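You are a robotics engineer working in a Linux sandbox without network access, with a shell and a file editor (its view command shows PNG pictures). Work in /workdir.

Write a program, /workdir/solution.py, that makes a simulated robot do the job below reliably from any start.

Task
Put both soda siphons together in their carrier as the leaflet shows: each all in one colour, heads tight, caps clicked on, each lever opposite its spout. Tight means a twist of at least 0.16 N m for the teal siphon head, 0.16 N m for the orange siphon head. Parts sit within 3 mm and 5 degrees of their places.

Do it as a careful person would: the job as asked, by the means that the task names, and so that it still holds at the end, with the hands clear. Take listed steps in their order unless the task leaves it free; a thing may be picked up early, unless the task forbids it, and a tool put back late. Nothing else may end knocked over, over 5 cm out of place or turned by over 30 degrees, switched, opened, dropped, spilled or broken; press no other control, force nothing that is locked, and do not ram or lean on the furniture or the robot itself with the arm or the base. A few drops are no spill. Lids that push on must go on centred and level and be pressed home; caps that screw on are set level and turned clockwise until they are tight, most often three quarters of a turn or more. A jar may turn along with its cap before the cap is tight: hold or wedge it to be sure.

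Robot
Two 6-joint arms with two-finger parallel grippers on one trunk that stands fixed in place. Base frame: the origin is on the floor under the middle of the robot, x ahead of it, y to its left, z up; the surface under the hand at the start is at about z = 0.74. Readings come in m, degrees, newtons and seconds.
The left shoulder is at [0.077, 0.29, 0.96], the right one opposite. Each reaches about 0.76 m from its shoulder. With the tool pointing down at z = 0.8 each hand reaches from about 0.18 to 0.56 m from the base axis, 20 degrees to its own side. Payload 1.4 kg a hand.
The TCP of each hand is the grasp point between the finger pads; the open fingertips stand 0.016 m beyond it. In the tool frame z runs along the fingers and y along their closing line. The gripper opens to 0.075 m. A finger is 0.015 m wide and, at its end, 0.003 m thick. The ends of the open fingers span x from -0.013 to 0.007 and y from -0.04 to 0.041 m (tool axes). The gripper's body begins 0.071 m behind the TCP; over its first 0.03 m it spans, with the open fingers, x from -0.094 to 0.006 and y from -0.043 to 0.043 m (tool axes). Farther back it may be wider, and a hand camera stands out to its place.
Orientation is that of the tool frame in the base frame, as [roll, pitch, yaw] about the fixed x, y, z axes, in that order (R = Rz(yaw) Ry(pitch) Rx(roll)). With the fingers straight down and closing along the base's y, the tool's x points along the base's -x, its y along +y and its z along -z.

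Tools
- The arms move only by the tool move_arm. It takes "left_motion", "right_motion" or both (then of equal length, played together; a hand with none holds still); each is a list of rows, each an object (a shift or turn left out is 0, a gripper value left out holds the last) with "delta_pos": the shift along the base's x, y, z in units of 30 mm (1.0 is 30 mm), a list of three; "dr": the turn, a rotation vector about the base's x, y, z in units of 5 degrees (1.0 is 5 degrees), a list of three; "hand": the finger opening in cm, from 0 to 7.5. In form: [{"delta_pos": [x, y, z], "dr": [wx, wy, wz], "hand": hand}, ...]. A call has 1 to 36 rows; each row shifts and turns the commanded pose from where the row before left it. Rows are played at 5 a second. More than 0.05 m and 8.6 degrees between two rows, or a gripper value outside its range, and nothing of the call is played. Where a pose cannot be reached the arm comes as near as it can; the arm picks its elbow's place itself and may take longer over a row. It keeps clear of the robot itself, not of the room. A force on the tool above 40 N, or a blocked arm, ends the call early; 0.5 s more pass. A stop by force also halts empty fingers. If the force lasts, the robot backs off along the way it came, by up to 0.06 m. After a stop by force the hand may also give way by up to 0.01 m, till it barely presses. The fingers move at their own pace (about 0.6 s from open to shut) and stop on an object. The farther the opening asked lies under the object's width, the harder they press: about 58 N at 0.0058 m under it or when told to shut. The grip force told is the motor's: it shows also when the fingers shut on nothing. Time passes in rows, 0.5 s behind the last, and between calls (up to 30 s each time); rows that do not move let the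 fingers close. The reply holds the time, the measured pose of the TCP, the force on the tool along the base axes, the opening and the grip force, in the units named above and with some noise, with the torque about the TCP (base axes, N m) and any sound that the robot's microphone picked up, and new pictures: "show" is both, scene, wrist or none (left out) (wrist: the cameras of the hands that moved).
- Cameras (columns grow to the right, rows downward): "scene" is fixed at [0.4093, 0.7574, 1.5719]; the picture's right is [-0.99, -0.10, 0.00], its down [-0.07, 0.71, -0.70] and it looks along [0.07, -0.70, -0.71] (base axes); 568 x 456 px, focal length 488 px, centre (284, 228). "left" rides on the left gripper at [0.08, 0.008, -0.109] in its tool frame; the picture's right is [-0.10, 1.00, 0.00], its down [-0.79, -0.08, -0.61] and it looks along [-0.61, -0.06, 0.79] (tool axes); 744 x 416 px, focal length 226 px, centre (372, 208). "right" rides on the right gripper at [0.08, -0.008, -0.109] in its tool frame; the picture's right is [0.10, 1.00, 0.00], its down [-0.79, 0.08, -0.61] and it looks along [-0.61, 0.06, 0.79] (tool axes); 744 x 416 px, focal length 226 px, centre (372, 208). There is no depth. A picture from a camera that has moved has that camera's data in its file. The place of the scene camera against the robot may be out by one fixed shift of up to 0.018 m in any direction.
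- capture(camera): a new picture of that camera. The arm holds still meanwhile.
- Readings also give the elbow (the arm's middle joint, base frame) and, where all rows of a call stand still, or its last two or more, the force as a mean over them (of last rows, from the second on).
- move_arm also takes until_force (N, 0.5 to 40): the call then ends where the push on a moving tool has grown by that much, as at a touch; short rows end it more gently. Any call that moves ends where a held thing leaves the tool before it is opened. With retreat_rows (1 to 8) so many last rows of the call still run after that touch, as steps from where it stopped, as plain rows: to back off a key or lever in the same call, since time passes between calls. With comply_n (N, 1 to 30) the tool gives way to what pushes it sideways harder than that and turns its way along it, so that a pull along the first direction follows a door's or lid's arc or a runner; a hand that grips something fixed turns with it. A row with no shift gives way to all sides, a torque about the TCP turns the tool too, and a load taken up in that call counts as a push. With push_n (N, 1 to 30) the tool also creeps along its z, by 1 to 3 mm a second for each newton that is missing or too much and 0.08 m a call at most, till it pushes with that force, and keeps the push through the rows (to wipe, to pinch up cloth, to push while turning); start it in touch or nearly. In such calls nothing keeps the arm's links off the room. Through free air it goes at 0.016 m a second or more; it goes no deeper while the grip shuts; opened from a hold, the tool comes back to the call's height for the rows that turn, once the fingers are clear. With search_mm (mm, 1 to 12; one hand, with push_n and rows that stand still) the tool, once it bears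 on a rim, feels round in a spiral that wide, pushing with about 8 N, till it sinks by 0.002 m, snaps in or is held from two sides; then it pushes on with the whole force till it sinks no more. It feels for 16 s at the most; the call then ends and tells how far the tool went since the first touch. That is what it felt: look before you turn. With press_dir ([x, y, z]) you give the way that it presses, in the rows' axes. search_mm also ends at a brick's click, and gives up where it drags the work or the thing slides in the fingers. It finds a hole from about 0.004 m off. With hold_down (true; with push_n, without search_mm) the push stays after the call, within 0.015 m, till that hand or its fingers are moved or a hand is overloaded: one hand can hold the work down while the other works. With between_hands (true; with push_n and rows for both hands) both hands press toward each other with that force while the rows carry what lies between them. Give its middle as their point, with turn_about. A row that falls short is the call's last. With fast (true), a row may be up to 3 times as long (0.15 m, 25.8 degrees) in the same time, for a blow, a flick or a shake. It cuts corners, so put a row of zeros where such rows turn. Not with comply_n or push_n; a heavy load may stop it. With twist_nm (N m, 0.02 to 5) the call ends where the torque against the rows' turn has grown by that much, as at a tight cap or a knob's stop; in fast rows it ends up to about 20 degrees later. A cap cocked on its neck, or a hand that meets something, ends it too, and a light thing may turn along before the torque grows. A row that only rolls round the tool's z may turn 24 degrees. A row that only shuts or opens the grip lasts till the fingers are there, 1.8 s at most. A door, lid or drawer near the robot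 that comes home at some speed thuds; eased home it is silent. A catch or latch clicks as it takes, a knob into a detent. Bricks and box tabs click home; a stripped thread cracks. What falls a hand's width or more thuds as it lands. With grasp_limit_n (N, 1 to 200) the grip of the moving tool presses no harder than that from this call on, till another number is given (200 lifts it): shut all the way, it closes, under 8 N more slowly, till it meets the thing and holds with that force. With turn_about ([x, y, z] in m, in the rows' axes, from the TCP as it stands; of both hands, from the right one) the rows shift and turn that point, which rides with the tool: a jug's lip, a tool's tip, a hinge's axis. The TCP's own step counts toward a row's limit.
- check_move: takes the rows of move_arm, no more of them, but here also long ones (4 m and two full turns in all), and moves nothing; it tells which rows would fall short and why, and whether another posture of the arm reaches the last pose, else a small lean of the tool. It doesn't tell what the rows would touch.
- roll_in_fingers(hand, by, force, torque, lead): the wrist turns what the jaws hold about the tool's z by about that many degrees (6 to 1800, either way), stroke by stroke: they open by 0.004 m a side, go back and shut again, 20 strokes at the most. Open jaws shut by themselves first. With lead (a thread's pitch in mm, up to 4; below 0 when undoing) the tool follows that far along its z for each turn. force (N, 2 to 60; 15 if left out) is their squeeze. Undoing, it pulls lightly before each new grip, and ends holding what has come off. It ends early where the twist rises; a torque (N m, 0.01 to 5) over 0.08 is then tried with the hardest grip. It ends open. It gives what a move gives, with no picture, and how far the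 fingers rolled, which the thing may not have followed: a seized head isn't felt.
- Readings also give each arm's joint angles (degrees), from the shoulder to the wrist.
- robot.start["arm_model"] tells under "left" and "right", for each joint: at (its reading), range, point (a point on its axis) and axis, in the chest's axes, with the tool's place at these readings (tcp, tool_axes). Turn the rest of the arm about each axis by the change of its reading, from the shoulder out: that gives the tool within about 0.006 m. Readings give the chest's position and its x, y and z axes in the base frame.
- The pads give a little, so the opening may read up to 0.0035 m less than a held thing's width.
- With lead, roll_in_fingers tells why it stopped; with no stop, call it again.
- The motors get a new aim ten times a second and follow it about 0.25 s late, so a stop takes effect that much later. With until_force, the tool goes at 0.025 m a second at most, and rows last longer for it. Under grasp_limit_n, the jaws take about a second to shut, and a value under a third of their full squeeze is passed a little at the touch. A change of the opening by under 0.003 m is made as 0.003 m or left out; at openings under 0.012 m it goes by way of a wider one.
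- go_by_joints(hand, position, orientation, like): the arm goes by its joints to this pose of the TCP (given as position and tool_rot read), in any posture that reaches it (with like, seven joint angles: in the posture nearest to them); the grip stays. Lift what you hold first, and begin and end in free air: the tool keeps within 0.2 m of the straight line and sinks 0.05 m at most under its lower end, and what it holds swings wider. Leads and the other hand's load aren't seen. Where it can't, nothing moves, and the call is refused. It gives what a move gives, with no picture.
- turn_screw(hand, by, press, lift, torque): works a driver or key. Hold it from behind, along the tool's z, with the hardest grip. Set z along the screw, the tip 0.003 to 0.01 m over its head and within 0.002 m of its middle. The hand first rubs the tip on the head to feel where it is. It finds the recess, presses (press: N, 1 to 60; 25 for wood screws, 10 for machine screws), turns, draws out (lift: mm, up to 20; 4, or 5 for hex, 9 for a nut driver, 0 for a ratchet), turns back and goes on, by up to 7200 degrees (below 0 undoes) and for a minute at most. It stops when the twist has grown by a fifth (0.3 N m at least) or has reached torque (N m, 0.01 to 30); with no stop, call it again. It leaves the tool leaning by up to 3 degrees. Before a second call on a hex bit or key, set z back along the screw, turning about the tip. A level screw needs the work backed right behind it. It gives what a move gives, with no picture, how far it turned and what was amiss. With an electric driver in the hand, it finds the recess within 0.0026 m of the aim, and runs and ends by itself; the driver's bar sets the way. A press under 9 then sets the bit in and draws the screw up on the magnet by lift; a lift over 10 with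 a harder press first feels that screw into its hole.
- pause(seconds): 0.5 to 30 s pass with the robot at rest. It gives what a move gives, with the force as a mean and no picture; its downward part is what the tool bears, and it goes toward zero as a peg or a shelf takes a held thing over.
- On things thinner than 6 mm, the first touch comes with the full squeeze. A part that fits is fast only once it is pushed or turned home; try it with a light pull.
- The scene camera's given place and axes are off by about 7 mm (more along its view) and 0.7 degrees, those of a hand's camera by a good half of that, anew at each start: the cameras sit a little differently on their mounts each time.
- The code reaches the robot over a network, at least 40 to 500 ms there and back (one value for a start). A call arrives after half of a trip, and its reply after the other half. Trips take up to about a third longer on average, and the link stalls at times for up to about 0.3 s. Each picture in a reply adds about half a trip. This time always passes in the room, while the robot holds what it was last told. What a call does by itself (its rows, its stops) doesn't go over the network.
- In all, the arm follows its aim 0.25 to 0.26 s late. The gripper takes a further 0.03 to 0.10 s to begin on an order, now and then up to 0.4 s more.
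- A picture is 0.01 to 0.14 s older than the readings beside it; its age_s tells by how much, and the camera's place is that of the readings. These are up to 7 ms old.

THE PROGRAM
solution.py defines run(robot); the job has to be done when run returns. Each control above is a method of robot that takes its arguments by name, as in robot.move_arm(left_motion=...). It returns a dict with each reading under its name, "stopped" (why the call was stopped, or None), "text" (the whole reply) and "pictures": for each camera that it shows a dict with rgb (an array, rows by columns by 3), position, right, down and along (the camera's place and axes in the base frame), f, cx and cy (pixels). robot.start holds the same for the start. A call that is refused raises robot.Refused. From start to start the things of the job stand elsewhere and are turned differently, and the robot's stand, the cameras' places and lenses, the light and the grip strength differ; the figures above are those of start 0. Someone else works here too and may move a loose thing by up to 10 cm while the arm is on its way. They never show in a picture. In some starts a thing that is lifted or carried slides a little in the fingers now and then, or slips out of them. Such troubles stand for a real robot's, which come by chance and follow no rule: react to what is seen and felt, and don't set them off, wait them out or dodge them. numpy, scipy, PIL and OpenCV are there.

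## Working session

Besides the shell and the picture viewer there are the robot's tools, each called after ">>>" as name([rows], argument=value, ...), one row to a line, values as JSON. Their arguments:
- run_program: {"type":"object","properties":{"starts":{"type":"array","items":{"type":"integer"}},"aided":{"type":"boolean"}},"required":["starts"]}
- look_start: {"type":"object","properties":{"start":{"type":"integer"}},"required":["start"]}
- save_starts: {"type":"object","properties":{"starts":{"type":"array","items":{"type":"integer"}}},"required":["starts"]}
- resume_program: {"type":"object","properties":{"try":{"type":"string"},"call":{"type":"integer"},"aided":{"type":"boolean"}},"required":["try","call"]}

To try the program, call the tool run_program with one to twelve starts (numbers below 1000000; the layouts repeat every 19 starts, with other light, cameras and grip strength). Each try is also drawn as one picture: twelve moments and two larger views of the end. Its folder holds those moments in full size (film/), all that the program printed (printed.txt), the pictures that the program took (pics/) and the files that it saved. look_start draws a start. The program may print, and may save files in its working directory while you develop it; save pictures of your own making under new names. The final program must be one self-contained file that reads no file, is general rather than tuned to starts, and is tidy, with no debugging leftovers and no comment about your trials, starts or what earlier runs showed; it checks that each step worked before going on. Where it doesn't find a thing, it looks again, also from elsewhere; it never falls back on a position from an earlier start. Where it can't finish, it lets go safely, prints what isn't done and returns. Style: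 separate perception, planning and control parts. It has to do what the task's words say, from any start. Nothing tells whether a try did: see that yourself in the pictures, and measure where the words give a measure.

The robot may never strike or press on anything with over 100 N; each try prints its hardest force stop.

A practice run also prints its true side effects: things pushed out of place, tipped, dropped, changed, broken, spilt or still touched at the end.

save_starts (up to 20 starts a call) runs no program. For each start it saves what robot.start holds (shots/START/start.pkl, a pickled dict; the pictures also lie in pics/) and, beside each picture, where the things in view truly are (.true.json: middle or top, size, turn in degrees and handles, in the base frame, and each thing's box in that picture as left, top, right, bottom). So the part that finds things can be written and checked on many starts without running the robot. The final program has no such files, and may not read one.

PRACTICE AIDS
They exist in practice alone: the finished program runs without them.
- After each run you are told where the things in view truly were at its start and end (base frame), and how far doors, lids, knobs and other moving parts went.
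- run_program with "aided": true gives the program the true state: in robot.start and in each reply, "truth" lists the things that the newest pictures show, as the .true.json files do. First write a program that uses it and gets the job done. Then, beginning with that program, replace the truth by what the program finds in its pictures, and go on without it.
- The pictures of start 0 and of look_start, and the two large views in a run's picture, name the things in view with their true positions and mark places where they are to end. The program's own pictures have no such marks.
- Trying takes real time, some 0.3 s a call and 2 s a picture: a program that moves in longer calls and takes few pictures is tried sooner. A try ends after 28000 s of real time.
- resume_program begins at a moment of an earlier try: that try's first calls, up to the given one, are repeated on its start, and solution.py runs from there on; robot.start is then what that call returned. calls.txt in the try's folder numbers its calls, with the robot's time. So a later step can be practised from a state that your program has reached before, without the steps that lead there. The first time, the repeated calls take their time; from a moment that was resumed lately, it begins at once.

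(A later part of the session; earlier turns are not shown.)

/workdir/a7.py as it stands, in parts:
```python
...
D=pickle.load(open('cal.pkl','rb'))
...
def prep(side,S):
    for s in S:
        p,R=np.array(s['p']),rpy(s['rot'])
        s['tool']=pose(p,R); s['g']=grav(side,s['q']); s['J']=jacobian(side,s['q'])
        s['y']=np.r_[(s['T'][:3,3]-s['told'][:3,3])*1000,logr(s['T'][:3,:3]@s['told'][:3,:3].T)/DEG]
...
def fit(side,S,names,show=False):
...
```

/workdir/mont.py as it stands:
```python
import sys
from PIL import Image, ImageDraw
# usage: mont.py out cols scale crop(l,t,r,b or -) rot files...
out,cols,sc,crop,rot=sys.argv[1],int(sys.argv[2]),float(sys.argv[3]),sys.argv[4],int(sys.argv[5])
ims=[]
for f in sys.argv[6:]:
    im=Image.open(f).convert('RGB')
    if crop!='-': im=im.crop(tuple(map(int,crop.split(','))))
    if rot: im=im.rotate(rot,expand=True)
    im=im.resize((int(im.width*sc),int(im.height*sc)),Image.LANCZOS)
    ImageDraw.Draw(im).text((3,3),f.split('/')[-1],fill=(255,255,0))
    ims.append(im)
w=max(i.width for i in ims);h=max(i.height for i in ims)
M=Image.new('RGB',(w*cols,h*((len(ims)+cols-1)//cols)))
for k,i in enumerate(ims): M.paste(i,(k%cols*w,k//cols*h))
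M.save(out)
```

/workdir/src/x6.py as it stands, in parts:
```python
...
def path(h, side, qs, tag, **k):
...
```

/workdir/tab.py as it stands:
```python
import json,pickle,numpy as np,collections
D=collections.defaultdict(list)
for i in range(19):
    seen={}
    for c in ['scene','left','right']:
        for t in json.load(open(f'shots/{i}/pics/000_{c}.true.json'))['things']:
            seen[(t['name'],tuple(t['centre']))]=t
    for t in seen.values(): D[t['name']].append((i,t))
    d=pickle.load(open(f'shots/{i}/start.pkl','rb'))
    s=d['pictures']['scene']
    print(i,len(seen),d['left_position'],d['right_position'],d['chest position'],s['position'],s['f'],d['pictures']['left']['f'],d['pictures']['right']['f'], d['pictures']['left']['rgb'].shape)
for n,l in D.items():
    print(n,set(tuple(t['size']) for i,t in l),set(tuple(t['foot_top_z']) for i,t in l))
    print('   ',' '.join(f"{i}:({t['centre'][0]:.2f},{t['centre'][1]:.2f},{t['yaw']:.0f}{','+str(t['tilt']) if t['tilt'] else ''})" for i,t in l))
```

View /workdir/v/a.png

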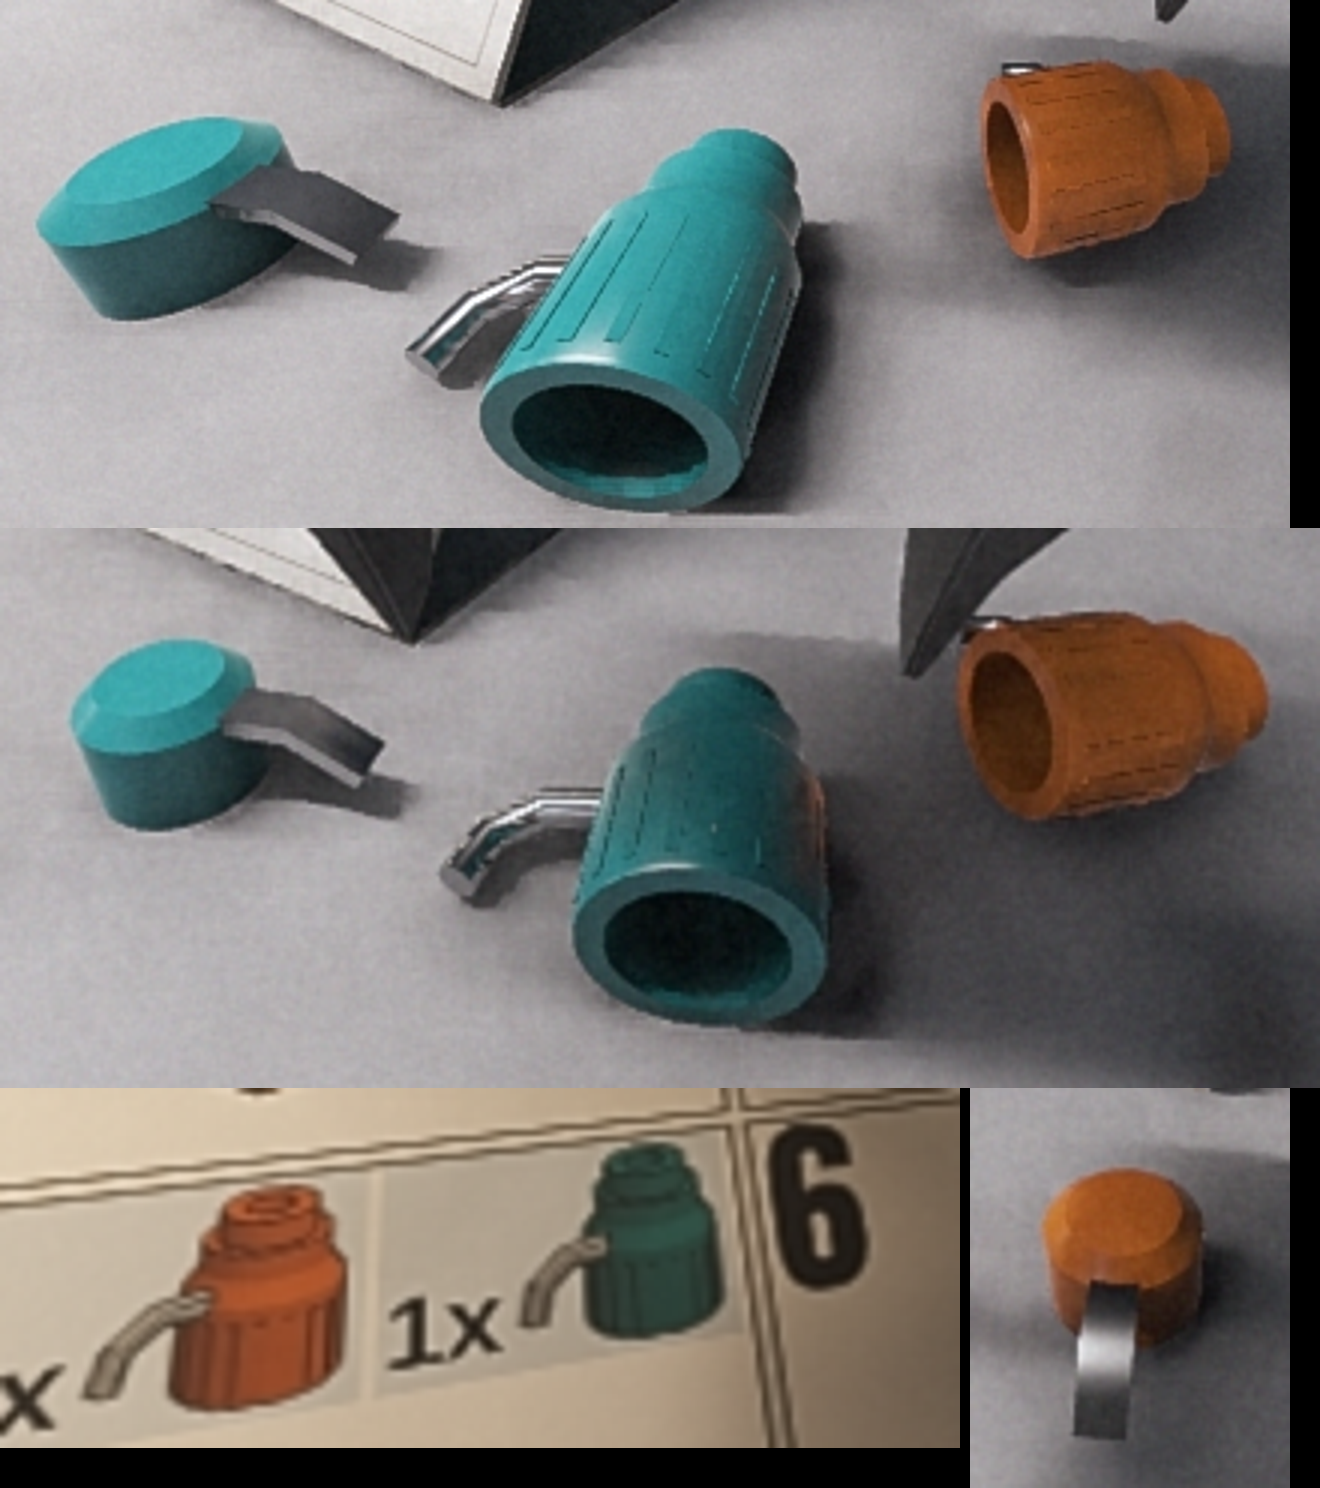

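```bash
cd /workdir && df -h . | tail -1 && python3 - <<'E'
exec(open('a7.py').read().split("if __name__")[0])
for (st,side),S in D.items():
    prep(side,S);print(st,side)
    B=['mount','off','base']
    fit(side,S,B);fit(side,S,B+['grav'],True);fit(side,S,B+['grav','sgn','lag'],True)
L=pickle.load(open('runs/004_start0/log.pkl','rb'))
o=L[3][1];print({k:v for k,v in o.items() if k not in('pictures','truth','text')});print({k:v for k,v in list(o['pictures'].values())[0].items() if k!='rgb'})
E
python3 mont.py v/a.png 4 0.7 - 0 shots/{1,2,3,4,5,6,7,8,9,10,11,12}/pics/000_scene.png
```

```text
/dev/vda        252G  1.7G   80G   2% /
0 left
['mount', 'off', 'base'] rms [0.72 0.74 0.73 0.13 0.16 0.17] loo [0.92 0.9  0.86 0.15 0.17 0.18]
['mount', 'off', 'base', 'grav'] rms [0.76 0.73 0.67 0.11 0.15 0.15] loo [0.99 0.93 0.82 0.13 0.18 0.17]
    mt0=-3.21 mt1=0.39 mt2=-6.05 mr0=-0.17 mr1=-0.43 mr2=0.09 q0=-0.07 q1=0.54 q2=-0.18 q3=2.46 q4=1.01 q5=-2.37 g1=0.04 g2=0.07 g3=0.20 g4=0.93 g5=0.08 bt0=9.95 bt1=-4.17 bt2=-5.00 br0=0.12 br1=-1.32 br2=-0.14
['mount', 'off', 'base', 'grav', 'sgn', 'lag'] rms [0.67 0.49 0.6  0.07 0.14 0.1 ] loo [0.88 0.62 0.78 0.1  0.17 0.12]
    mt0=-2.85 mt1=0.29 mt2=-5.80 mr0=-0.15 mr1=-0.40 mr2=0.09 q0=-0.05 q1=0.44 q2=-0.00 q3=1.93 q4=1.07 q5=-2.35 g1=0.05 g2=0.05 g3=0.24 g4=0.08 g5=0.01 s1=0.05 s2=-0.00 s3=0.40 s4=0.08 s5=0.16 l0=-0.17 l1=-0.05 l2=0.00 l3=-0.01 l4=-0.09 l5=-0.06 bt0=10.02 bt1=-3.98 bt2=-4.27 br0=0.11 br1=-1.33 br2=-0.18
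0 right
['mount', 'off', 'base'] rms [1.66 1.41 0.76 0.14 0.3  0.15] loo [2.13 1.73 0.87 0.17 0.34 0.17]
['mount', 'off', 'base', 'grav'] rms [1.51 1.33 0.67 0.13 0.25 0.15] loo [2.09 1.67 0.9  0.16 0.37 0.17]
    mt0=-8.71 mt1=-4.48 mt2=-0.07 mr0=-0.15 mr1=0.22 mr2=0.05 q0=0.20 q1=-0.99 q2=-1.93 q3=-1.53 q4=-1.67 q5=0.87 g1=0.11 g2=0.37 g3=-0.31 g4=0.39 g5=-0.13 bt0=-10.15 bt1=3.09 bt2=-4.50 br0=-0.03 br1=-0.60 br2=0.36
['mount', 'off', 'base', 'grav', 'sgn', 'lag'] rms [1.45 1.23 0.66 0.11 0.25 0.11] loo [2.03 1.63 0.95 0.16 0.38 0.13]
    mt0=-8.72 mt1=-4.38 mt2=-0.73 mr0=-0.16 mr1=0.19 mr2=0.07 q0=0.25 q1=-0.81 q2=-1.75 q3=-1.37 q4=-1.71 q5=0.91 g1=0.13 g2=0.35 g3=-0.36 g4=-0.20 g5=-0.01 s1=-0.09 s2=-0.19 s3=-0.12 s4=0.14 s5=-0.16 l0=-0.18 l1=-0.07 l2=-0.03 l3=-0.04 l4=-0.06 l5=-0.09 bt0=-10.28 bt1=3.26 bt2=-5.12 br0=0.02 br1=-0.65 br2=0.32
19 left
['mount', 'off', 'base'] rms [0.47 0.66 0.52 0.13 0.11 0.17] loo [0.6  0.8  0.62 0.15 0.12 0.19]
['mount', 'off', 'base', 'grav'] rms [0.52 0.64 0.47 0.09 0.1  0.14] loo [0.69 0.81 0.59 0.11 0.11 0.16]
    mt0=1.48 mt1=1.17 mt2=-2.70 mr0=-0.53 mr1=-0.26 mr2=0.07 q0=-0.25 q1=0.61 q2=-0.47 q3=2.61 q4=0.97 q5=-2.54 g1=0.03 g2=0.09 g3=0.21 g4=1.30 g5=0.07 bt0=8.79 bt1=-4.00 bt2=-5.91 br0=0.06 br1=-1.39 br2=0.04
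['mount', 'off', 'base', 'grav', 'sgn', 'lag'] rms [0.45 0.51 0.35 0.06 0.07 0.09] loo [0.65 0.67 0.47 0.09 0.08 0.11]
    mt0=1.93 mt1=1.06 mt2=-2.60 mr0=-0.51 mr1=-0.25 mr2=0.06 q0=-0.22 q1=0.45 q2=-0.30 q3=2.21 q4=1.02 q5=-2.50 g1=0.05 g2=0.09 g3=0.25 g4=0.51 g5=0.01 s1=0.05 s2=-0.03 s3=0.28 s4=0.08 s5=0.17 l0=-0.15 l1=-0.08 l2=-0.03 l3=-0.03 l4=-0.08 l5=-0.06 bt0=9.15 bt1=-3.78 bt2=-5.32 br0=0.07 br1=-1.40 br2=-0.02
19 right
['mount', 'off', 'base'] rms [0.71 0.7  0.6  0.13 0.1  0.14] loo [0.86 0.81 0.7  0.14 0.11 0.15]
['mount', 'off', 'base', 'grav'] rms [0.68 0.65 0.56 0.1  0.09 0.14] loo [0.83 0.77 0.7  0.12 0.11 0.16]
    mt0=-3.16 mt1=-1.02 mt2=1.30 mr0=0.06 mr1=0.02 mr2=-0.01 q0=0.26 q1=0.13 q2=-1.29 q3=-1.91 q4=-1.57 q5=1.13 g1=0.04 g2=0.19 g3=0.13 g4=0.62 g5=0.24 bt0=-9.75 bt1=-0.34 bt2=-0.77 br0=-0.03 br1=-0.67 br2=0.35
['mount', 'off', 'base', 'grav', 'sgn', 'lag'] rms [0.65 0.59 0.55 0.08 0.09 0.1 ] loo [0.81 0.74 0.71 0.11 0.11 0.12]
    mt0=-3.04 mt1=-1.01 mt2=0.84 mr0=0.05 mr1=-0.01 mr2=-0.02 q0=0.22 q1=0.11 q2=-0.97 q3=-1.71 q4=-1.57 q5=1.13 g1=0.05 g2=0.14 g3=0.12 g4=0.31 g5=0.01 s1=0.01 s2=-0.11 s3=-0.18 s4=0.08 s5=0.16 l0=-0.11 l1=-0.03 l2=-0.01 l3=-0.02 l4=-0.02 l5=-0.06 bt0=-9.58 bt1=-0.19 bt2=-1.13 br0=-0.04 br1=-0.68 br2=0.37
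{'stopped': None, 'clock': 10.3, 'left_position': [0.5249, 0.2553, 1.0391], 'left_tool_rot': [142.4, 18.4, 76.8], 'left_wrist_force': [-4.1, -1.0, -2.8], 'left_mean force': [-5.27, -1.12, -2.7], 'left_wrist_torque': [0.03, -0.04, 0.07], 'left_finger_gap': 0.0752, 'left_finger_force': 0.1, 'left_joint angles': [3.4, 11.2, 0.0, 88.4, 43.9, 69.5, -86.7], 'left_elbow': [0.1311, 0.2961, 1.2189], 'right_position': [0.2147, -0.4865, 1.0146], 'right_tool_rot': [-179.5, 14.1, 130.7], 'right_wrist_force': [3.3, -2.3, 2.5], 'right_mean force': [2.23, -2.01, 2.36], 'right_wrist_torque': [0.02, 0.1, 0.06], 'right_finger_gap': 0.0752, 'right_finger_force': 0.0, 'right_joint angles': [-49.9, -9.3, 0.0, 104.5, 70.8, 90.4, -0.6], 'right_elbow': [0.045, -0.2831, 1.2211], "left joints allow a turn about the tool's z of": [30.0, -210.0], 'chest position': [-0.0001, -0.0, 0.9602], 'chest axes': [[1.0, 0.0, 0.0], [0.0, 1.0, 0.0], [0.0, 0.0, 1.0]]}
{'position': array([0.49, 0.37, 1.1 ]), 'right': array([ 0.79, -0.08,  0.61]), 'down': array([-0.56, -0.49,  0.66]), 'along': array([ 0.24, -0.86, -0.44]), 'f': 226.3, 'cx': 372.0, 'cy': 208.0, 'age_s': 0.038}
```

View /workdir/v/a.png

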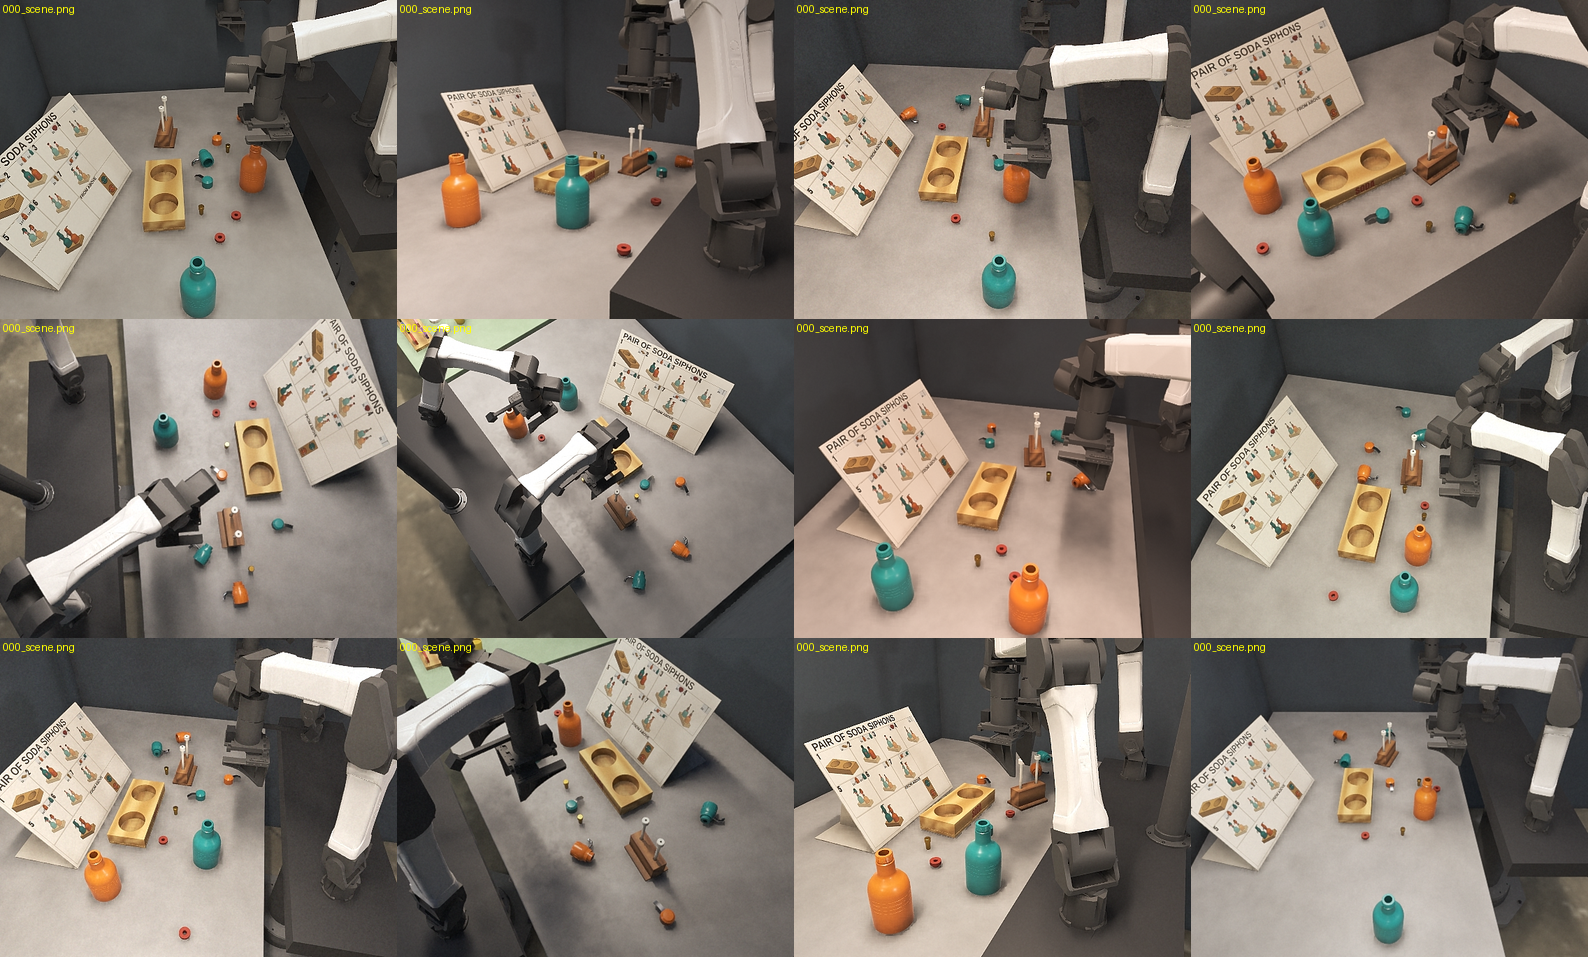

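```bash
mkdir -p /workdir/old && cd /workdir && cp -r src old/src && mv a[0-9]*.py b[12].py tab.py dev.py cal.pkl old/ && rm src/*.py && cat > src/geometry.py <<'E'
"""Puts two soda siphons together in their carrier, step by step as the leaflet shows.

Models      rigid poses, the arms' kinematics, and the shapes of the parts and the hands
Perception  one joint estimate of the things' poses and the arms' errors, fitted to every picture
Planning    grasps, places to take hold anew, viewpoints and free paths
Control     moves that allow for soft, sticking joints
The job     the leaflet's steps, each checked before the next

Lengths are in metres (outlines of shapes in millimetres) and angles in radians.
"""
import itertools
import math

import cv2
import numpy as np
from scipy import ndimage
from scipy.spatial import ConvexHull
from scipy.spatial.transform import Rotation

MM, DEG = 0.001, math.pi / 180
UP = np.array([0.0, 0.0, 1.0])
TABLE = 0.74
norm = np.linalg.norm


# ======================================================================================
# Models: poses
# ======================================================================================

def unit(v):
    return np.asarray(v, float) / (norm(v, axis=-1, keepdims=True) + 1e-12)


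def wrap(angle):
    return (angle + math.pi) % (2 * math.pi) - math.pi


def pose(p=(0, 0, 0), R=np.eye(3)):
    """A 4 x 4 pose, or an array of them."""
    T = np.zeros(np.broadcast_shapes(np.shape(p)[:-1], np.shape(R)[:-2]) + (4, 4))
    T[..., :3, :3], T[..., :3, 3], T[..., 3, 3] = R, p, 1
    return T


def shift(x=0.0, y=0.0, z=0.0):
    return pose(np.stack(np.broadcast_arrays(x, y, z), -1))


def turn(axis, angle):
    """The pose that turns about the 'x', 'y' or 'z' axis."""
    i, j = {'x': (1, 2), 'y': (2, 0), 'z': (0, 1)}[axis]
    T = np.tile(np.eye(4), np.shape(angle) + (1, 1))
    T[..., i, i] = T[..., j, j] = np.cos(angle)
    T[..., j, i], T[..., i, j] = np.sin(angle), -np.sin(angle)
    return T


def inverse(T):
    R = np.swapaxes(T[..., :3, :3], -1, -2)
    return pose(-(R @ T[..., :3, 3:])[..., 0], R)


def carry(T, points):
    """One point or a list of points, moved by one pose or by each of an array of poses."""
    points = np.asarray(points, float)
    return points @ np.swapaxes(T[..., :3, :3], -1, -2) + (T[..., None, :3, 3] if points.ndim > 1 else T[..., :3, 3])


def displacement(twist):
    return pose(twist[:3], Rotation.from_rotvec(twist[3:]).as_matrix())


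def rotation_vector(T):
    return Rotation.from_matrix(T[..., :3, :3]).as_rotvec()


def adjoint(T):
    """Takes a twist (shift, turn) from the frame T to the frame that T is given in."""
    A = np.zeros((6, 6))
    A[:3, :3] = A[3:, 3:] = T[:3, :3]
    A[:3, 3:] = np.cross(T[:3, 3], T[:3, :3].T).T
    return A


def about(point, T):
    """The motion T, made about a point instead of the origin."""
    return pose(point) @ T @ pose(-np.asarray(point))


def along(a, b):
    """A pose at a whose z axis points to b."""
    z = unit(np.subtract(b, a))
    x = unit(np.cross([0, 1, 0] if abs(z[1]) < 0.9 else [1, 0, 0], z))
    return pose(a, np.column_stack([x, np.cross(z, x), z]))


def between(A, B, fractions):
    """Poses on the straight way from A to B."""
    t = np.asarray(fractions, float)[:, None]
    R = Rotation.from_rotvec(t * rotation_vector(B @ inverse(A))).as_matrix() @ A[:3, :3]
    return pose(A[:3, 3] * (1 - t) + B[:3, 3] * t, R)


def heading(v):
    return math.atan2(v[1], v[0])


def angle_between(a, b):
    return math.acos(np.clip(unit(a) @ unit(b), -1, 1))


# ======================================================================================
# Models: kinematics of one arm, in the frame of its foot
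# ======================================================================================

FEET = {'left': (0.06, 0.3, 0.96), 'right': (0.06, -0.3, 0.96)}
SHOULDER, UPPER_ARM, FOREARM, WRIST = 0.02, 0.264, (0.245, 0.06), 0.074
WRIST_TO_TOOL = turn('y', math.pi) @ shift(0.044, 0, 0.1663)
JOINT_LOW = np.array([-140, -88, 14, -88, -88, -118]) * DEG
JOINT_HIGH = np.array([140, 118, 175, 88, 88, 118]) * DEG


def tool_pose(point, bearing, tilt, roll=0.0):
    """The fingers lean by `tilt` from straight down toward `bearing` and are rolled about themselves."""
    return pose(point) @ turn('z', bearing) @ turn('y', math.pi - np.asarray(tilt)) @ turn('z', roll)


def joint_frames(q):
    """The frames of the six joints and, last, of the tool."""
    q = np.moveaxis(q, -1, 0)
    steps = [turn('z', q[0]), shift(x=SHOULDER) @ turn('y', q[1]), shift(z=UPPER_ARM) @ turn('y', q[2] - math.pi / 2),
             shift(FOREARM[0], 0, FOREARM[1]) @ turn('y', q[3] - math.pi / 2), shift(z=-WRIST) @ turn('x', q[4]),
             turn('z', q[5]), WRIST_TO_TOOL]
    return np.stack(list(itertools.accumulate(steps, np.matmul)), -3)


def forward(q):
    return joint_frames(q)[..., 6, :, :]


def joint_axes(frames):
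    return frames[range(6), :3, [2, 1, 1, 1, 0, 2]]


def joints_for(T):
    """The joint angles that put the tool at T, or NaN where it is out of reach."""
    W = T @ inverse(WRIST_TO_TOOL)
    x, y, z = np.moveaxis(W[..., :3, 3], -1, 0)
    yaw = np.arctan2(y, x)
    c, s = np.cos(yaw)[..., None], np.sin(yaw)[..., None]
    ahead, aside = c * W[..., 0, :3] + s * W[..., 1, :3], c * W[..., 1, :3] - s * W[..., 0, :3]
    pitch = np.arctan2(ahead[..., 2], W[..., 2, 2])
    r, h = np.hypot(x, y) - SHOULDER + WRIST * np.sin(pitch), z + WRIST * np.cos(pitch)
    fore = math.hypot(*FOREARM)
    cosine = (r * r + h * h - UPPER_ARM ** 2 - fore ** 2) / (2 * UPPER_ARM * fore)
    bend = np.arccos(np.where(abs(cosine) <= 1, cosine, np.nan))
    shoulder = np.arctan2(r, h) - np.arctan2(fore * np.sin(bend), UPPER_ARM + fore * cosine)
    elbow = bend + math.pi / 2 - math.atan2(*FOREARM)
    return np.stack([yaw, shoulder, elbow, wrap(pitch + math.pi - shoulder - elbow),
                     -np.arcsin(aside[..., 2].clip(-1, 1)), np.arctan2(aside[..., 0], aside[..., 1])], -1)


def slack(q):
    """How far the joints are from their nearest limit; negative beyond it or out of reach."""
    return np.nan_to_num(np.minimum(q - JOINT_LOW, JOINT_HIGH - q).min(-1), nan=-1.0)


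def weight_torques(q):
    """About what the arm's own weight puts on each joint, in N m."""
    frames = joint_frames(q)
    at = frames[:, :3, 3]
    middles = np.array([at[0], (at[1] + at[2]) / 2, (at[2] + at[3]) / 2, (at[3] + at[4]) / 2, at[4],
                        carry(frames[6], (-0.039, 0, -0.086))])
    weights = np.outer([0, 1.3, 1.0, 0.45, 0.35, 0.6], -9.81 * UP)
    return np.array([axis @ np.cross(middles[j:] - at[j], weights[j:]).sum(0) for j, axis in enumerate(joint_axes(frames))])
E
cat > src/shapes.py <<'E'
# ======================================================================================
# Models: shapes
# ======================================================================================
# A solid has edges (both ends, and the normals of the two faces that meet there), points
# on its skin, convex pieces that make up its silhouette, and a signed distance.

class Lathe:
    """A solid of revolution; the profile runs anticlockwise through (radius, height) in mm."""
    CELL = 0.4 * MM

    def __init__(self, colour, profile, place=np.eye(4), sides=48):
        self.colour, self.back = colour, inverse(place)
        starts = np.array(profile, float) * MM
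        ends = np.roll(starts, -1, 0)
        normals = unit((ends - starts)[:, ::-1] * [1, -1])
        step = 2 * math.pi / sides
        round_ = np.arange(sides) * step

        def spin(v, angles):
            return np.column_stack([v[0] * np.cos(angles), v[0] * np.sin(angles), np.full(len(angles), v[1])])

        edges, skin, self.pieces = [], [], []
        for a, b, normal, before in zip(starts, ends, normals, np.roll(normals, 1, 0)):
            if max(a[0], b[0]) == 0:
                continue
            cuts = np.linspace(a, b, 2 + int(norm(b - a) / 0.012))
            edges += [[spin(s, round_), spin(e, round_), spin(normal, round_ - step / 2), spin(normal, round_ + step / 2)]
                      for s, e in zip(cuts, cuts[1:])]
            if a[0] > 0:
                edges.append([spin(a, round_), spin(a, round_ + step), spin(before, round_ + step / 2), spin(normal, round_ + step / 2)])
            skin += [spin(s, np.linspace(0, 2 * math.pi, max(2, int(s[0] * 1300)))[1:])
                     for s in np.linspace(a, b, 2 + int(norm(b - a) / 0.006))[:-1]]
            if b[1] > a[1]:
                self.pieces.append(carry(place, np.vstack([spin(a, round_[::2]), spin(b, round_[::2])])))
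        edges = np.concatenate(edges, 1)
        self.edges = np.concatenate([carry(place, edges[:2]), edges[2:] @ place[:3, :3].T])
        self.skin = carry(place, np.vstack(skin))
        self.low = starts[:, 1].min() - 0.03
        self.table = self.tabulate(starts, ends)

    def tabulate(self, starts, ends):
        r, z = np.meshgrid(np.arange(1e-7, starts[:, 0].max() + 0.03, self.CELL),
                           np.arange(self.low + 1e-7, starts[:, 1].max() + 0.03, self.CELL), indexing='ij')
        grid = np.stack([r, z], -1)
        gap, inside = np.full(r.shape, 9.0), np.zeros(r.shape, bool)
        for a, b in zip(starts, ends):
            if max(a[0], b[0]) > 0:
                t = np.clip((grid - a) @ (b - a) / ((b - a) @ (b - a)), 0, 1)
                gap = np.minimum(gap, norm(grid - a - t[..., None] * (b - a), axis=-1))
                if a[1] != b[1]:
                    inside ^= ((a[1] > z) != (b[1] > z)) & (r < a[0] + (z - a[1]) * (b[0] - a[0]) / (b[1] - a[1]))
        return np.where(inside, -gap, gap)

    def distance(self, points):
        X = carry(self.back, points)
        i, j = np.hypot(X[..., 0], X[..., 1]) / self.CELL, (X[..., 2] - self.low) / self.CELL
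        row, column = np.minimum(i, self.table.shape[0] - 1), np.clip(j, 0, self.table.shape[1] - 1)
        return self.table[(row + 0.5).astype(int), (column + 0.5).astype(int)] + 0.8 * self.CELL * np.hypot(i - row, j - column)


class Hull:
    """A convex solid, given by its corners in mm."""

    def __init__(self, colour, corners, place=np.eye(4)):
        corners = carry(place, np.array(corners, float) * MM)
        hull = ConvexHull(corners)
        self.colour, self.pieces = colour, [corners]
        self.planes = np.unique(hull.equations.round(6), axis=0)
        edges, skin = [], []
        for i, (face, neighbours) in enumerate(zip(hull.simplices, hull.neighbors)):
            n = 1 + int(norm(corners[face] - corners[np.roll(face, 1)], axis=1).max() / 0.005)
            skin += [corners[face].T @ [u, v, n - u - v] / n for u in range(n + 1) for v in range(n + 1 - u)]
            for k, j in enumerate(neighbours):
                n1, n2 = hull.equations[[i, j], :3]
                if j > i and n1 @ n2 < 0.99999:
                    a, b = corners[np.delete(face, k)]
                    cuts = np.linspace(a, b, 2 + int(norm(b - a) / 0.012))
                    edges += [[s, e, n1, n2] for s, e in zip(cuts, cuts[1:])]
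        self.edges = np.array(edges).transpose(1, 0, 2)
        self.skin = np.vstack([corners, thin_out(np.array(skin), 0.004)])

    def distance(self, points):
        return (points @ self.planes[:, :3].T + self.planes[:, 3]).max(-1)


def thin_out(points, cell):
    return points[np.unique((points / cell).round(), axis=0, return_index=True)[1]]


def box(colour, xs, ys, zs, place=np.eye(4)):
    return Hull(colour, list(itertools.product(xs, ys, zs)), place)


def rod(colour, a, b, radius):
    length = norm(np.subtract(b, a))
    return Lathe(colour, [(0, 0), (radius, 0), (radius, length), (0, length)], along(np.multiply(a, MM), np.multiply(b, MM)), 16)


class Shape:
    """Solids, less hollows that are open at the top."""

    def __init__(self, solids, hollows=()):
        self.solids, self.hollows = solids, hollows
        edges = []
        for solid in solids:
            middles = solid.edges[:2].mean(0)
            buried = [other.distance(middles) < 0.2 * MM for other in solids if other is not solid]
            edges.append(solid.edges[:, ~np.any(buried, 0)] if buried else solid.edges)
        for hollow in hollows:
            rim = hollow.edges[:, (hollow.edges[2, :, 2] > 0.99) ^ (hollow.edges[3, :, 2] > 0.99)]
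            rim[2:, :, :2] *= -1
            edges.append(rim)
        self.edges = np.concatenate(edges, 1)
        self.colours = np.array([solid.colour for solid, own in zip([*solids, *hollows], edges) for _ in own[0]])
        skin = np.vstack([solid.skin for solid in solids])
        self.skin = skin[self.distance(skin) > -MM]
        self.middle = (self.skin.min(0) + self.skin.max(0)) / 2
        self.radius = norm(self.skin - self.middle, axis=1).max() + MM

    def distance(self, points):
        gap = np.min([solid.distance(points) for solid in self.solids], 0)
        for hollow in self.hollows:
            gap = np.maximum(gap, -hollow.distance(np.minimum(points, [9, 9, hollow.skin[:, 2].max() - 0.01])))
        return gap

    def hides(self, points, eye, margin=0.0):
        """Which of the points the shape hides from the eye, all in its own frame."""
        length, rays = norm(eye - points, axis=1), unit(eye - points)
        nearest = ((self.middle - points) * rays).sum(1)
        chord = np.sqrt(np.maximum((self.radius + margin) ** 2 - norm(self.middle - points, axis=1) ** 2 + nearest ** 2, 0))
        t, end = np.maximum(nearest - chord, 0), np.minimum(nearest + chord, length)
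        hidden = np.zeros(len(points), bool)
        todo = np.nonzero(t < end)[0]
        while len(todo):
            gap = self.distance(points[todo] + rays[todo] * t[todo, None]) - np.minimum(margin, 0.2 * t[todo])
            hidden[todo[gap < 0]] = True
            t[todo] += np.maximum(gap, 2 * MM)
            todo = todo[(gap >= 0) & (t[todo] < end[todo])]
        return hidden
E
cat > src/parts.py <<'E'
# ======================================================================================
# Models: the parts and the robot
# ======================================================================================

POCKET_Y, POCKET_FLOOR, STAND_HOLE, STAND_FLOOR = 0.062, 0.006, 0.032, 0.008
PROFILES = {
    'bottle': [(0, 0), (34.5, 0), (37.5, 3), (37.5, 80), (36.5, 89), (33, 97), (26, 104.5), (19, 110.5), (15.7, 114),
               (15.7, 138), (14.8, 139), (14.8, 154.5), (14.3, 155), (9.5, 155), (9.5, 10), (0, 10)],
    'seal': [(4.7, 0), (9, 0), (9, 7), (13.5, 7), (13.5, 15), (4.7, 15)],
    'tube': [(0, 0), (4, 0), (4, 130), (9, 130), (9, 142), (0, 142)],
    'head': [(15.5, 0), (21, 0), (21, 31), (17, 36), (17, 46), (13, 46), (13, 56), (6.5, 56), (6.5, 37), (15.5, 37)],
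    'pin': [(0, 0), (5.8, 0), (5.8, 22.5), (7.8, 22.5), (7.8, 31), (7, 32), (0, 32)],
    'cap': [(13.5, 0), (17, 0), (17, 22), (13, 27.5), (0, 27.5), (0, 20), (13.5, 20)],
}
SPOUT = [(17, 0, 33), (33, 0, 33), (43, 0, 27), (49, 0, 16)]
LEVER = [(-15, 22), (-30, 22), (-47, 15)]
LEAFLET = (420, 300, 28)


def part_shape(kind, colour):
    """A part stands on z = 0; a head's spout points along x, and a cap's lever the other way."""
    if kind == 'carrier':
        pockets = [Lathe(colour, [(0, 6), (39.4, 6), (39.4, 45), (0, 45)], shift(y=y)) for y in (POCKET_Y, -POCKET_Y)]
        return Shape([box(colour, (-55, 55), (-122, 122), (0, 45))], pockets)
    if kind == 'stand':
        return Shape([box(colour, (-55, 55), (-35, 35), (0, 8)), box(colour, (-55, 55), (-20, 20), (8, 58))])
    if kind == 'leaflet':
        w, h, lean = LEAFLET
        return Shape([box(colour, (0, 4), (-w / 2, w / 2), (0, h), turn('y', lean * DEG))])
    solids = [Lathe(colour, PROFILES[kind])]
    if kind == 'head':
        solids += [rod('steel', a, b, 3.5) for a, b in zip(SPOUT, SPOUT[1:])]
    if kind == 'cap':
        solids += [Hull('steel', [(x, y, z + t) for x, z in ends for y in (-5, 5) for t in (0, 3)]) for ends in zip(LEVER, LEVER[1:])]
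    return Shape(solids)


# Cuts through a finger: z, the far edge's x, and the thickness at the near and the far edge.
FINGER = [(16, -5, 1.5, 1.5), (12, -8, 3, 2.5), (-11, -24, 7, 4), (-46, -55, 22, 6), (-53, -68, 23.5, 8)]
FINGER_NEAR = 5.5


def finger_shape(sign):
    cuts = [[(x, sign * y, z) for x, thick in ((FINGER_NEAR, near), (far_x, far)) for y in (0, thick)] for z, far_x, near, far in FINGER]
    return Shape([Hull('black', a + b) for a, b in zip(cuts, cuts[1:])] + [box('black', (-94, 6), (0, sign * 23.5), (-71, -53))])


FINGERS = {sign: finger_shape(sign) for sign in (1, -1)}
PALM = Shape([box('black', (-94, 6), (-46, 46), (-101, -62)), rod('black', (-44, 0, -200), (-44, 0, -101), 32)])
CAMERA_BODY = Shape([box('black', (66, 100), (-22, 22), (-130, -97)), rod('black', (-20, 0, -135), (80, 0, -125), 9)])
LINKS = [(1, Shape([rod('black', (0, 0, -90), (0, 0, 300), 48)])), (2, Shape([rod('black', (-30, 0, 55), (280, 0, 60), 42)])),
         (3, Shape([rod('black', (0, 0, -100), (0, 0, 30), 42)]))]
E
cat > src/view.py <<'E'
# ======================================================================================
# Perception: pictures
# ======================================================================================

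GREYS = ('white', 'steel', 'paper')


def band(x, low, high, soft):
    return np.clip(np.minimum(x - low, high - x) / soft + 0.5, 0, 1)


def sample(image, pixels):
    pixels = pixels.astype(np.float32)
    return cv2.remap(image, pixels[..., 0], pixels[..., 1], cv2.INTER_LINEAR, borderMode=cv2.BORDER_REPLICATE)


class View:
    """One picture, its colours sorted into materials, and the pose T of the camera that took it."""

    def __init__(self, picture, balance=None):
        self.f, self.centre = picture['f'], np.array([picture['cx'], picture['cy']]) - 0.5
        axes = np.column_stack([picture[name] for name in ('right', 'down', 'along')])
        self.T = pose(picture['position'], Rotation.from_matrix(axes).as_matrix())
        raw = np.asarray(picture['rgb'], np.float32)
        self.size = np.array(raw.shape[1::-1])
        smooth = cv2.GaussianBlur(raw, (0, 0), 0.7)
        self.balance = self.grey_of(smooth) if balance is None else balance
        self.rgb = raw / self.balance
        hue, self.sat, self.val = cv2.split(cv2.cvtColor(smooth / self.balance, cv2.COLOR_RGB2HSV))
        self.hue = (hue + 60) % 360 - 60
        self.masks = {}

    @staticmethod
    def grey_of(rgb):
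        top, low = rgb.max(2), rgb.min(2)
        greys = np.vstack([rgb[(top - low < 0.3 * top) & (top > 100) & (top < 245)], np.ones(3)])
        return np.median(greys / greys.mean(1, keepdims=True), 0).astype(np.float32)

    def mask(self, colour):
        """How much each pixel looks like that material, from 0 to 1."""
        if colour not in self.masks:
            hue, sat, val = self.hue, self.sat, self.val
            if colour in GREYS:
                mask = band(sat, -1, 0.25, 0.1) * band(val, 0 if colour == 'steel' else 70, 999, 30)
            elif colour == 'black':
                mask = band(val, -99, 100, 30) * band(sat * val, -99, 16, 8)
            else:
                hues, sats = {'teal': ((160, 198, 8), (0.3, 9, 0.15)), 'red': ((-10, 12, 4), (0.33, 9, 0.15)),
                              'orange': ((12, 28, 4), (0.55, 9, 0.12)), 'brown': ((15, 28, 4), (0.28, 0.6, 0.1)),
                              'wood': ((27, 62, 4), (0.2, 0.68, 0.1)), 'brass': ((29, 55, 4), (0.35, 9, 0.15))}[colour]
                if colour not in ('teal', 'red'):
                    hue = hue - np.clip(val - 140, 0, 130) * 0.07  # warm colours turn yellow where they are bright
                mask = band(hue, *hues) * band(sat, *sats) * band(sat * val, 12, 999, 8)
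            self.masks[colour] = mask.astype(np.float32)
        return self.masks[colour]

    def project(self, points):
        """Pixels and depths of points."""
        P = (points - self.T[:3, 3]) @ self.T[:3, :3]
        return self.centre + self.f * P[..., :2] / np.maximum(P[..., 2:], 1e-3), P[..., 2]

    def shows(self, pixels, depths, margin=3):
        return (depths > 0.02) & (pixels > margin).all(-1) & (pixels < self.size - 1 - margin).all(-1)

    def at_height(self, pixel, z):
        """The point at height z that lies behind a pixel."""
        ray = self.T[:3, :3] @ np.append((pixel - self.centre) / self.f, 1)
        return self.T[:3, 3] + ray * (z - self.T[2, 3]) / min(ray[2], -1e-3)

    def paint(self, image, solids, T, corner=(0, 0), scale=1, value=255):
        """Draws the silhouettes of solids into an image that starts at the pixel `corner`."""
        for piece in (piece for solid in solids for piece in solid.pieces):
            pixels, depths = self.project(carry(T, piece))
            if (depths > 0.02).sum() > 2:
                pixels = ((pixels[depths > 0.02] + 0.5 - corner) * scale - 0.5).clip(-9999, 9999)
                cv2.fillConvexPoly(image, cv2.convexHull((pixels * 16).astype(np.int32)), value, cv2.LINE_8, 4)


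class Outline:
    """Points on those edges of a shape that face a view, with their normals in the picture."""

    def __init__(self, view, shape, T, count=200):
        a, b, n1, n2 = shape.edges
        sight = unit(carry(inverse(T), view.T[:3, 3]) - (a + b) / 2)
        facing1, facing2 = (n1 * sight).sum(1), (n2 * sight).sum(1)
        rim = (facing1 > 0) != (facing2 > 0)
        edges = np.nonzero(rim | (np.minimum(facing1, facing2) > 0.15) & ((n1 * n2).sum(1) < 0.5))[0]
        (first, z1), (last, z2) = view.project(carry(T, a[edges])), view.project(carry(T, b[edges]))
        lengths = norm(last - first, axis=1) * (view.shows(first, z1, -9) & view.shows(last, z2, -9))
        ends = np.cumsum(lengths)
        self.spacing = max(1.5, lengths.sum() / count)
        stations = np.arange(self.spacing / 2, lengths.sum(), self.spacing)
        k = np.searchsorted(ends, stations)
        t, edges = ((stations - ends[k]) / lengths[k] + 1)[:, None], edges[k]
        self.local = a[edges] * (1 - t) + b[edges] * t
        self.lifted = carry(T, self.local + 0.8 * MM * unit(n1[edges] + n2[edges]))
        self.pixels, depths = view.project(carry(T, self.local))
        self.normals = unit((last - first)[k][:, ::-1] * [1, -1])
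        self.normals *= np.where(((view.project(self.lifted)[0] - self.pixels) * self.normals).sum(1) < 0, -1, 1)[:, None]
        self.rim, self.colours = rim[edges], shape.colours[edges]
        self.keep(view.shows(self.pixels, depths) & (carry(T, self.local)[:, 2] > TABLE + 1.5 * MM))

    def __len__(self):
        return len(self.local)

    def keep(self, chosen):
        for name in ('local', 'lifted', 'pixels', 'normals', 'rim', 'colours'):
            setattr(self, name, getattr(self, name)[chosen])

    def slopes(self, view, T):
        """How far the points have moved along their normals, and how they move on with a twist of the shape."""
        points = carry(T, self.local)
        pixels, depths = view.project(points)
        gain = np.column_stack([self.normals * view.f, ((view.centre - pixels) * self.normals).sum(1)])
        gain = gain / np.maximum(depths, 0.02)[:, None] @ view.T[:3, :3].T
        return ((pixels - self.pixels) * self.normals).sum(1), np.hstack([gain, np.cross(points, gain)])

    def across(self, offsets):
        return self.pixels[:, None] + self.normals[:, None] * offsets[:, None]

    def material(self, view, offsets):
        """How much the picture looks like the shape's own material at offsets along the normals."""
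        found = np.zeros((len(self), len(offsets)), np.float32)
        for colour in set(self.colours):
            found[self.colours == colour] = sample(view.mask(colour), self.across(offsets)[self.colours == colour])
        return found

    def contrast(self, view, offsets):
        """How sharply the colour changes across the outline, at offsets half a pixel apart."""
        tangents = self.normals[:, None, ::-1] * [1, -1]
        strips = sum(sample(view.rgb, self.across(offsets) + tangents * t) for t in (-1, 0, 1)) / 3
        change = 2 * ndimage.gaussian_filter1d(strips, 1.3, axis=1, order=1, mode='nearest')
        grey = change.mean(2, keepdims=True)
        return np.sqrt(((change - grey) ** 2).sum(2) + 0.5 * grey[..., 0] ** 2)

    def seek_colour(self, view, reach):
        """Offsets to where the material ends, within each point's reach in pixels, and how clear they are."""
        offsets = np.arange(-int(reach.max()) - 5, int(reach.max()) + 6.0)
        drop = ndimage.correlate1d(self.material(view, offsets), np.array([1, 1, 1, 0, -1, -1, -1]) / 3, mode='nearest')
        best = (drop * nearness(offsets, reach)).argmax(1)
        clear = drop[np.arange(len(self)), best] * self.rim * ~np.isin(self.colours, GREYS)
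        return offsets[best], np.where(clear > 0.4, clear, 0)

    def seek_edge(self, view, reach):
        """Offsets, to a fraction of a pixel, to the sharpest change of colour within reach, and how clear they are."""
        offsets = np.arange(-int(reach.max()) - 4, int(reach.max()) + 4.1, 0.5)
        size, material = self.contrast(view, offsets), self.material(view, offsets)
        within, without = np.maximum(np.roll(material, 3, 1), np.roll(material, 5, 1)), np.roll(material, -4, 1)
        peak = (size >= np.roll(size, 1, 1)) & (size > np.roll(size, -1, 1))
        worth = np.sqrt(size) * peak * (0.15 + within) * (1 - 0.4 * without) * nearness(offsets, reach)
        i, best = np.arange(len(self)), worth.argmax(1).clip(1, len(offsets) - 2)
        left, middle, right = size[i, best - 1], size[i, best], size[i, best + 1]
        found = offsets[best] + 0.25 * (right - left) / np.maximum(2 * middle - left - right, 1e-6)
        clear = np.clip((middle - 2.5) / 8, 0, 1) * (worth[i, best] > 0) * (within[i, best] > 0.3)
        return np.where(clear > 0, found, 0), clear


def nearness(offsets, reach):
    t = offsets / reach[:, None]
    return np.exp(-0.85 * t * t) * (abs(t) <= 1)


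def drop_hidden(view, outlines, bodies):
    """Takes those points out of the outlines that one of the (shape, pose, margin) bodies hides."""
    points = np.vstack([np.zeros((0, 3))] + [outline.lifted for outline in outlines])
    seen = np.ones(len(points), bool)
    for shape, T, margin in bodies:
        back = inverse(T)
        seen[seen] = ~shape.hides(carry(back, points[seen]), carry(back, view.T[:3, 3]), margin)
    for outline, own in zip(outlines, np.split(seen, np.cumsum([len(outline) for outline in outlines]))):
        outline.keep(own)
E
cat > dev.py <<'E'
import pickle,sys,json,os,time,glob
ORDER=['geometry','shapes','parts','view','world','find','plan','control','job']
for _n in ORDER:
    if os.path.exists(f'/workdir/src/{_n}.py'): exec(compile(open(f'/workdir/src/{_n}.py').read(),f'/workdir/src/{_n}.py','exec'))
from PIL import Image,ImageDraw
np.set_printoptions(precision=2,suppress=True,linewidth=170)
def draw(view,items,sc=2,crop=None,rot=True,block=(),label=None):
    im=Image.fromarray(np.clip(view.rgb,0,255).astype(np.uint8))
    l,t,r,b=[int(v) for v in (crop or (0,0,*view.size))]
    im=im.crop((l,t,r,b)).resize((int((r-l)*sc),int((b-t)*sc)),Image.BICUBIC);d=ImageDraw.Draw(im)
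    os_=[Outline(view,s,T,count=400) for s,T in items]
    drop_hidden(view,os_,[(s,T,0) for s,T in list(items)+list(block)])
    for o in os_:
        for u,rim in zip(o.pixels,o.rim):
            x,y=(u+0.5-[l,t])*sc
            d.rectangle((x-.5,y-.5,x+.5,y+.5),fill=(0,255,0) if rim else (0,120,255))
    im=im.rotate(180) if rot else im
    if label: ImageDraw.Draw(im).text((3,3),str(label),fill=(255,255,0))
    return im
def grid(ims,cols,fn='/workdir/v/a.png'):
    w=max(i.width for i in ims);h=max(i.height for i in ims)
    M=Image.new('RGB',(w*cols,h*((len(ims)+cols-1)//cols)))
    for k,i in enumerate(ims): M.paste(i,(k%cols*w,k//cols*h))
    M.save(fn)
def around(view,X,r):
    u,z=view.project(np.array(X));k=r*view.f/z
    return (u[0]-k,u[1]-k,u[0]+k,u[1]+k),k
def loadpic(png):
    j=json.load(open(png[:-4]+'.json'));j['rgb']=np.array(Image.open(png).convert('RGB'));return j
E
cat runs/002_start0/pics/013_right.json; python3 - <<'E'
import time;t=time.time()
exec(open('/workdir/dev.py').read());print(time.time()-t)
L=pickle.load(open('/workdir/runs/004_start0/log.pkl','rb'))
for tag,o in L[1:4]:
    for s in ('left','right'):
        T=pose(np.array(o[s+'_position'])-FEET[s],Rotation.from_euler('xyz',o[s+'_tool_rot'],degrees=True).as_matrix())
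        q=joints_for(T);print(q/DEG,o[s+'_joint angles'],abs(forward(q)-T).max(),weight_torques(q))
E
```

```text
{"position": [0.3483, -0.3721, 1.0946], "right": [-0.1166, 0.9929, -0.0229], "down": [0.67, 0.0957, 0.7362], "along": [0.7332, 0.0706, -0.6763], "f": 226.3, "cx": 372.0, "cy": 208.0, "age_s": 0.02}0.8116624355316162
[-46.98  16.58  79.61  68.17  21.7   67.53] [47.0, 16.6, 0.0, 79.6, 68.2, 111.7, 67.5] 3.3306690738754696e-16 [ 0.    7.25  5.    0.34 -0.14 -0.  ]
[-49.9   -9.3  104.36  70.83  -0.43   0.68] [-49.9, -9.3, 0.0, 104.4, 70.8, 90.4, -0.7] 5.273559366969494e-16 [ 0.    3.67  4.94  0.29  0.   -0.  ]
[ -5.35  -3.64 114.12  40.83 -11.12 -19.75] [5.4, -3.7, 0.0, 114.2, 40.8, 78.9, -19.7] 4.440892098500626e-16 [0.   4.78 5.28 0.61 0.07 0.  ]
[-49.95  -9.31 104.4   70.81  -0.34   0.63] [-49.9, -9.3, 0.0, 104.4, 70.8, 90.4, -0.6] 7.216449660063518e-16 [ 0.    3.66  4.94  0.29  0.   -0.  ]
[ -3.39  11.14  88.44  43.8  -20.51 -86.65] [3.4, 11.2, 0.0, 88.4, 43.9, 69.5, -86.7] 2.220446049250313e-16 [0.   6.99 5.47 0.78 0.11 0.02]
[-49.98  -9.37 104.49  70.77  -0.34   0.66] [-49.9, -9.3, 0.0, 104.5, 70.8, 90.4, -0.6] 5.273559366969494e-16 [ 0.    3.66  4.94  0.29  0.   -0.  ]
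```

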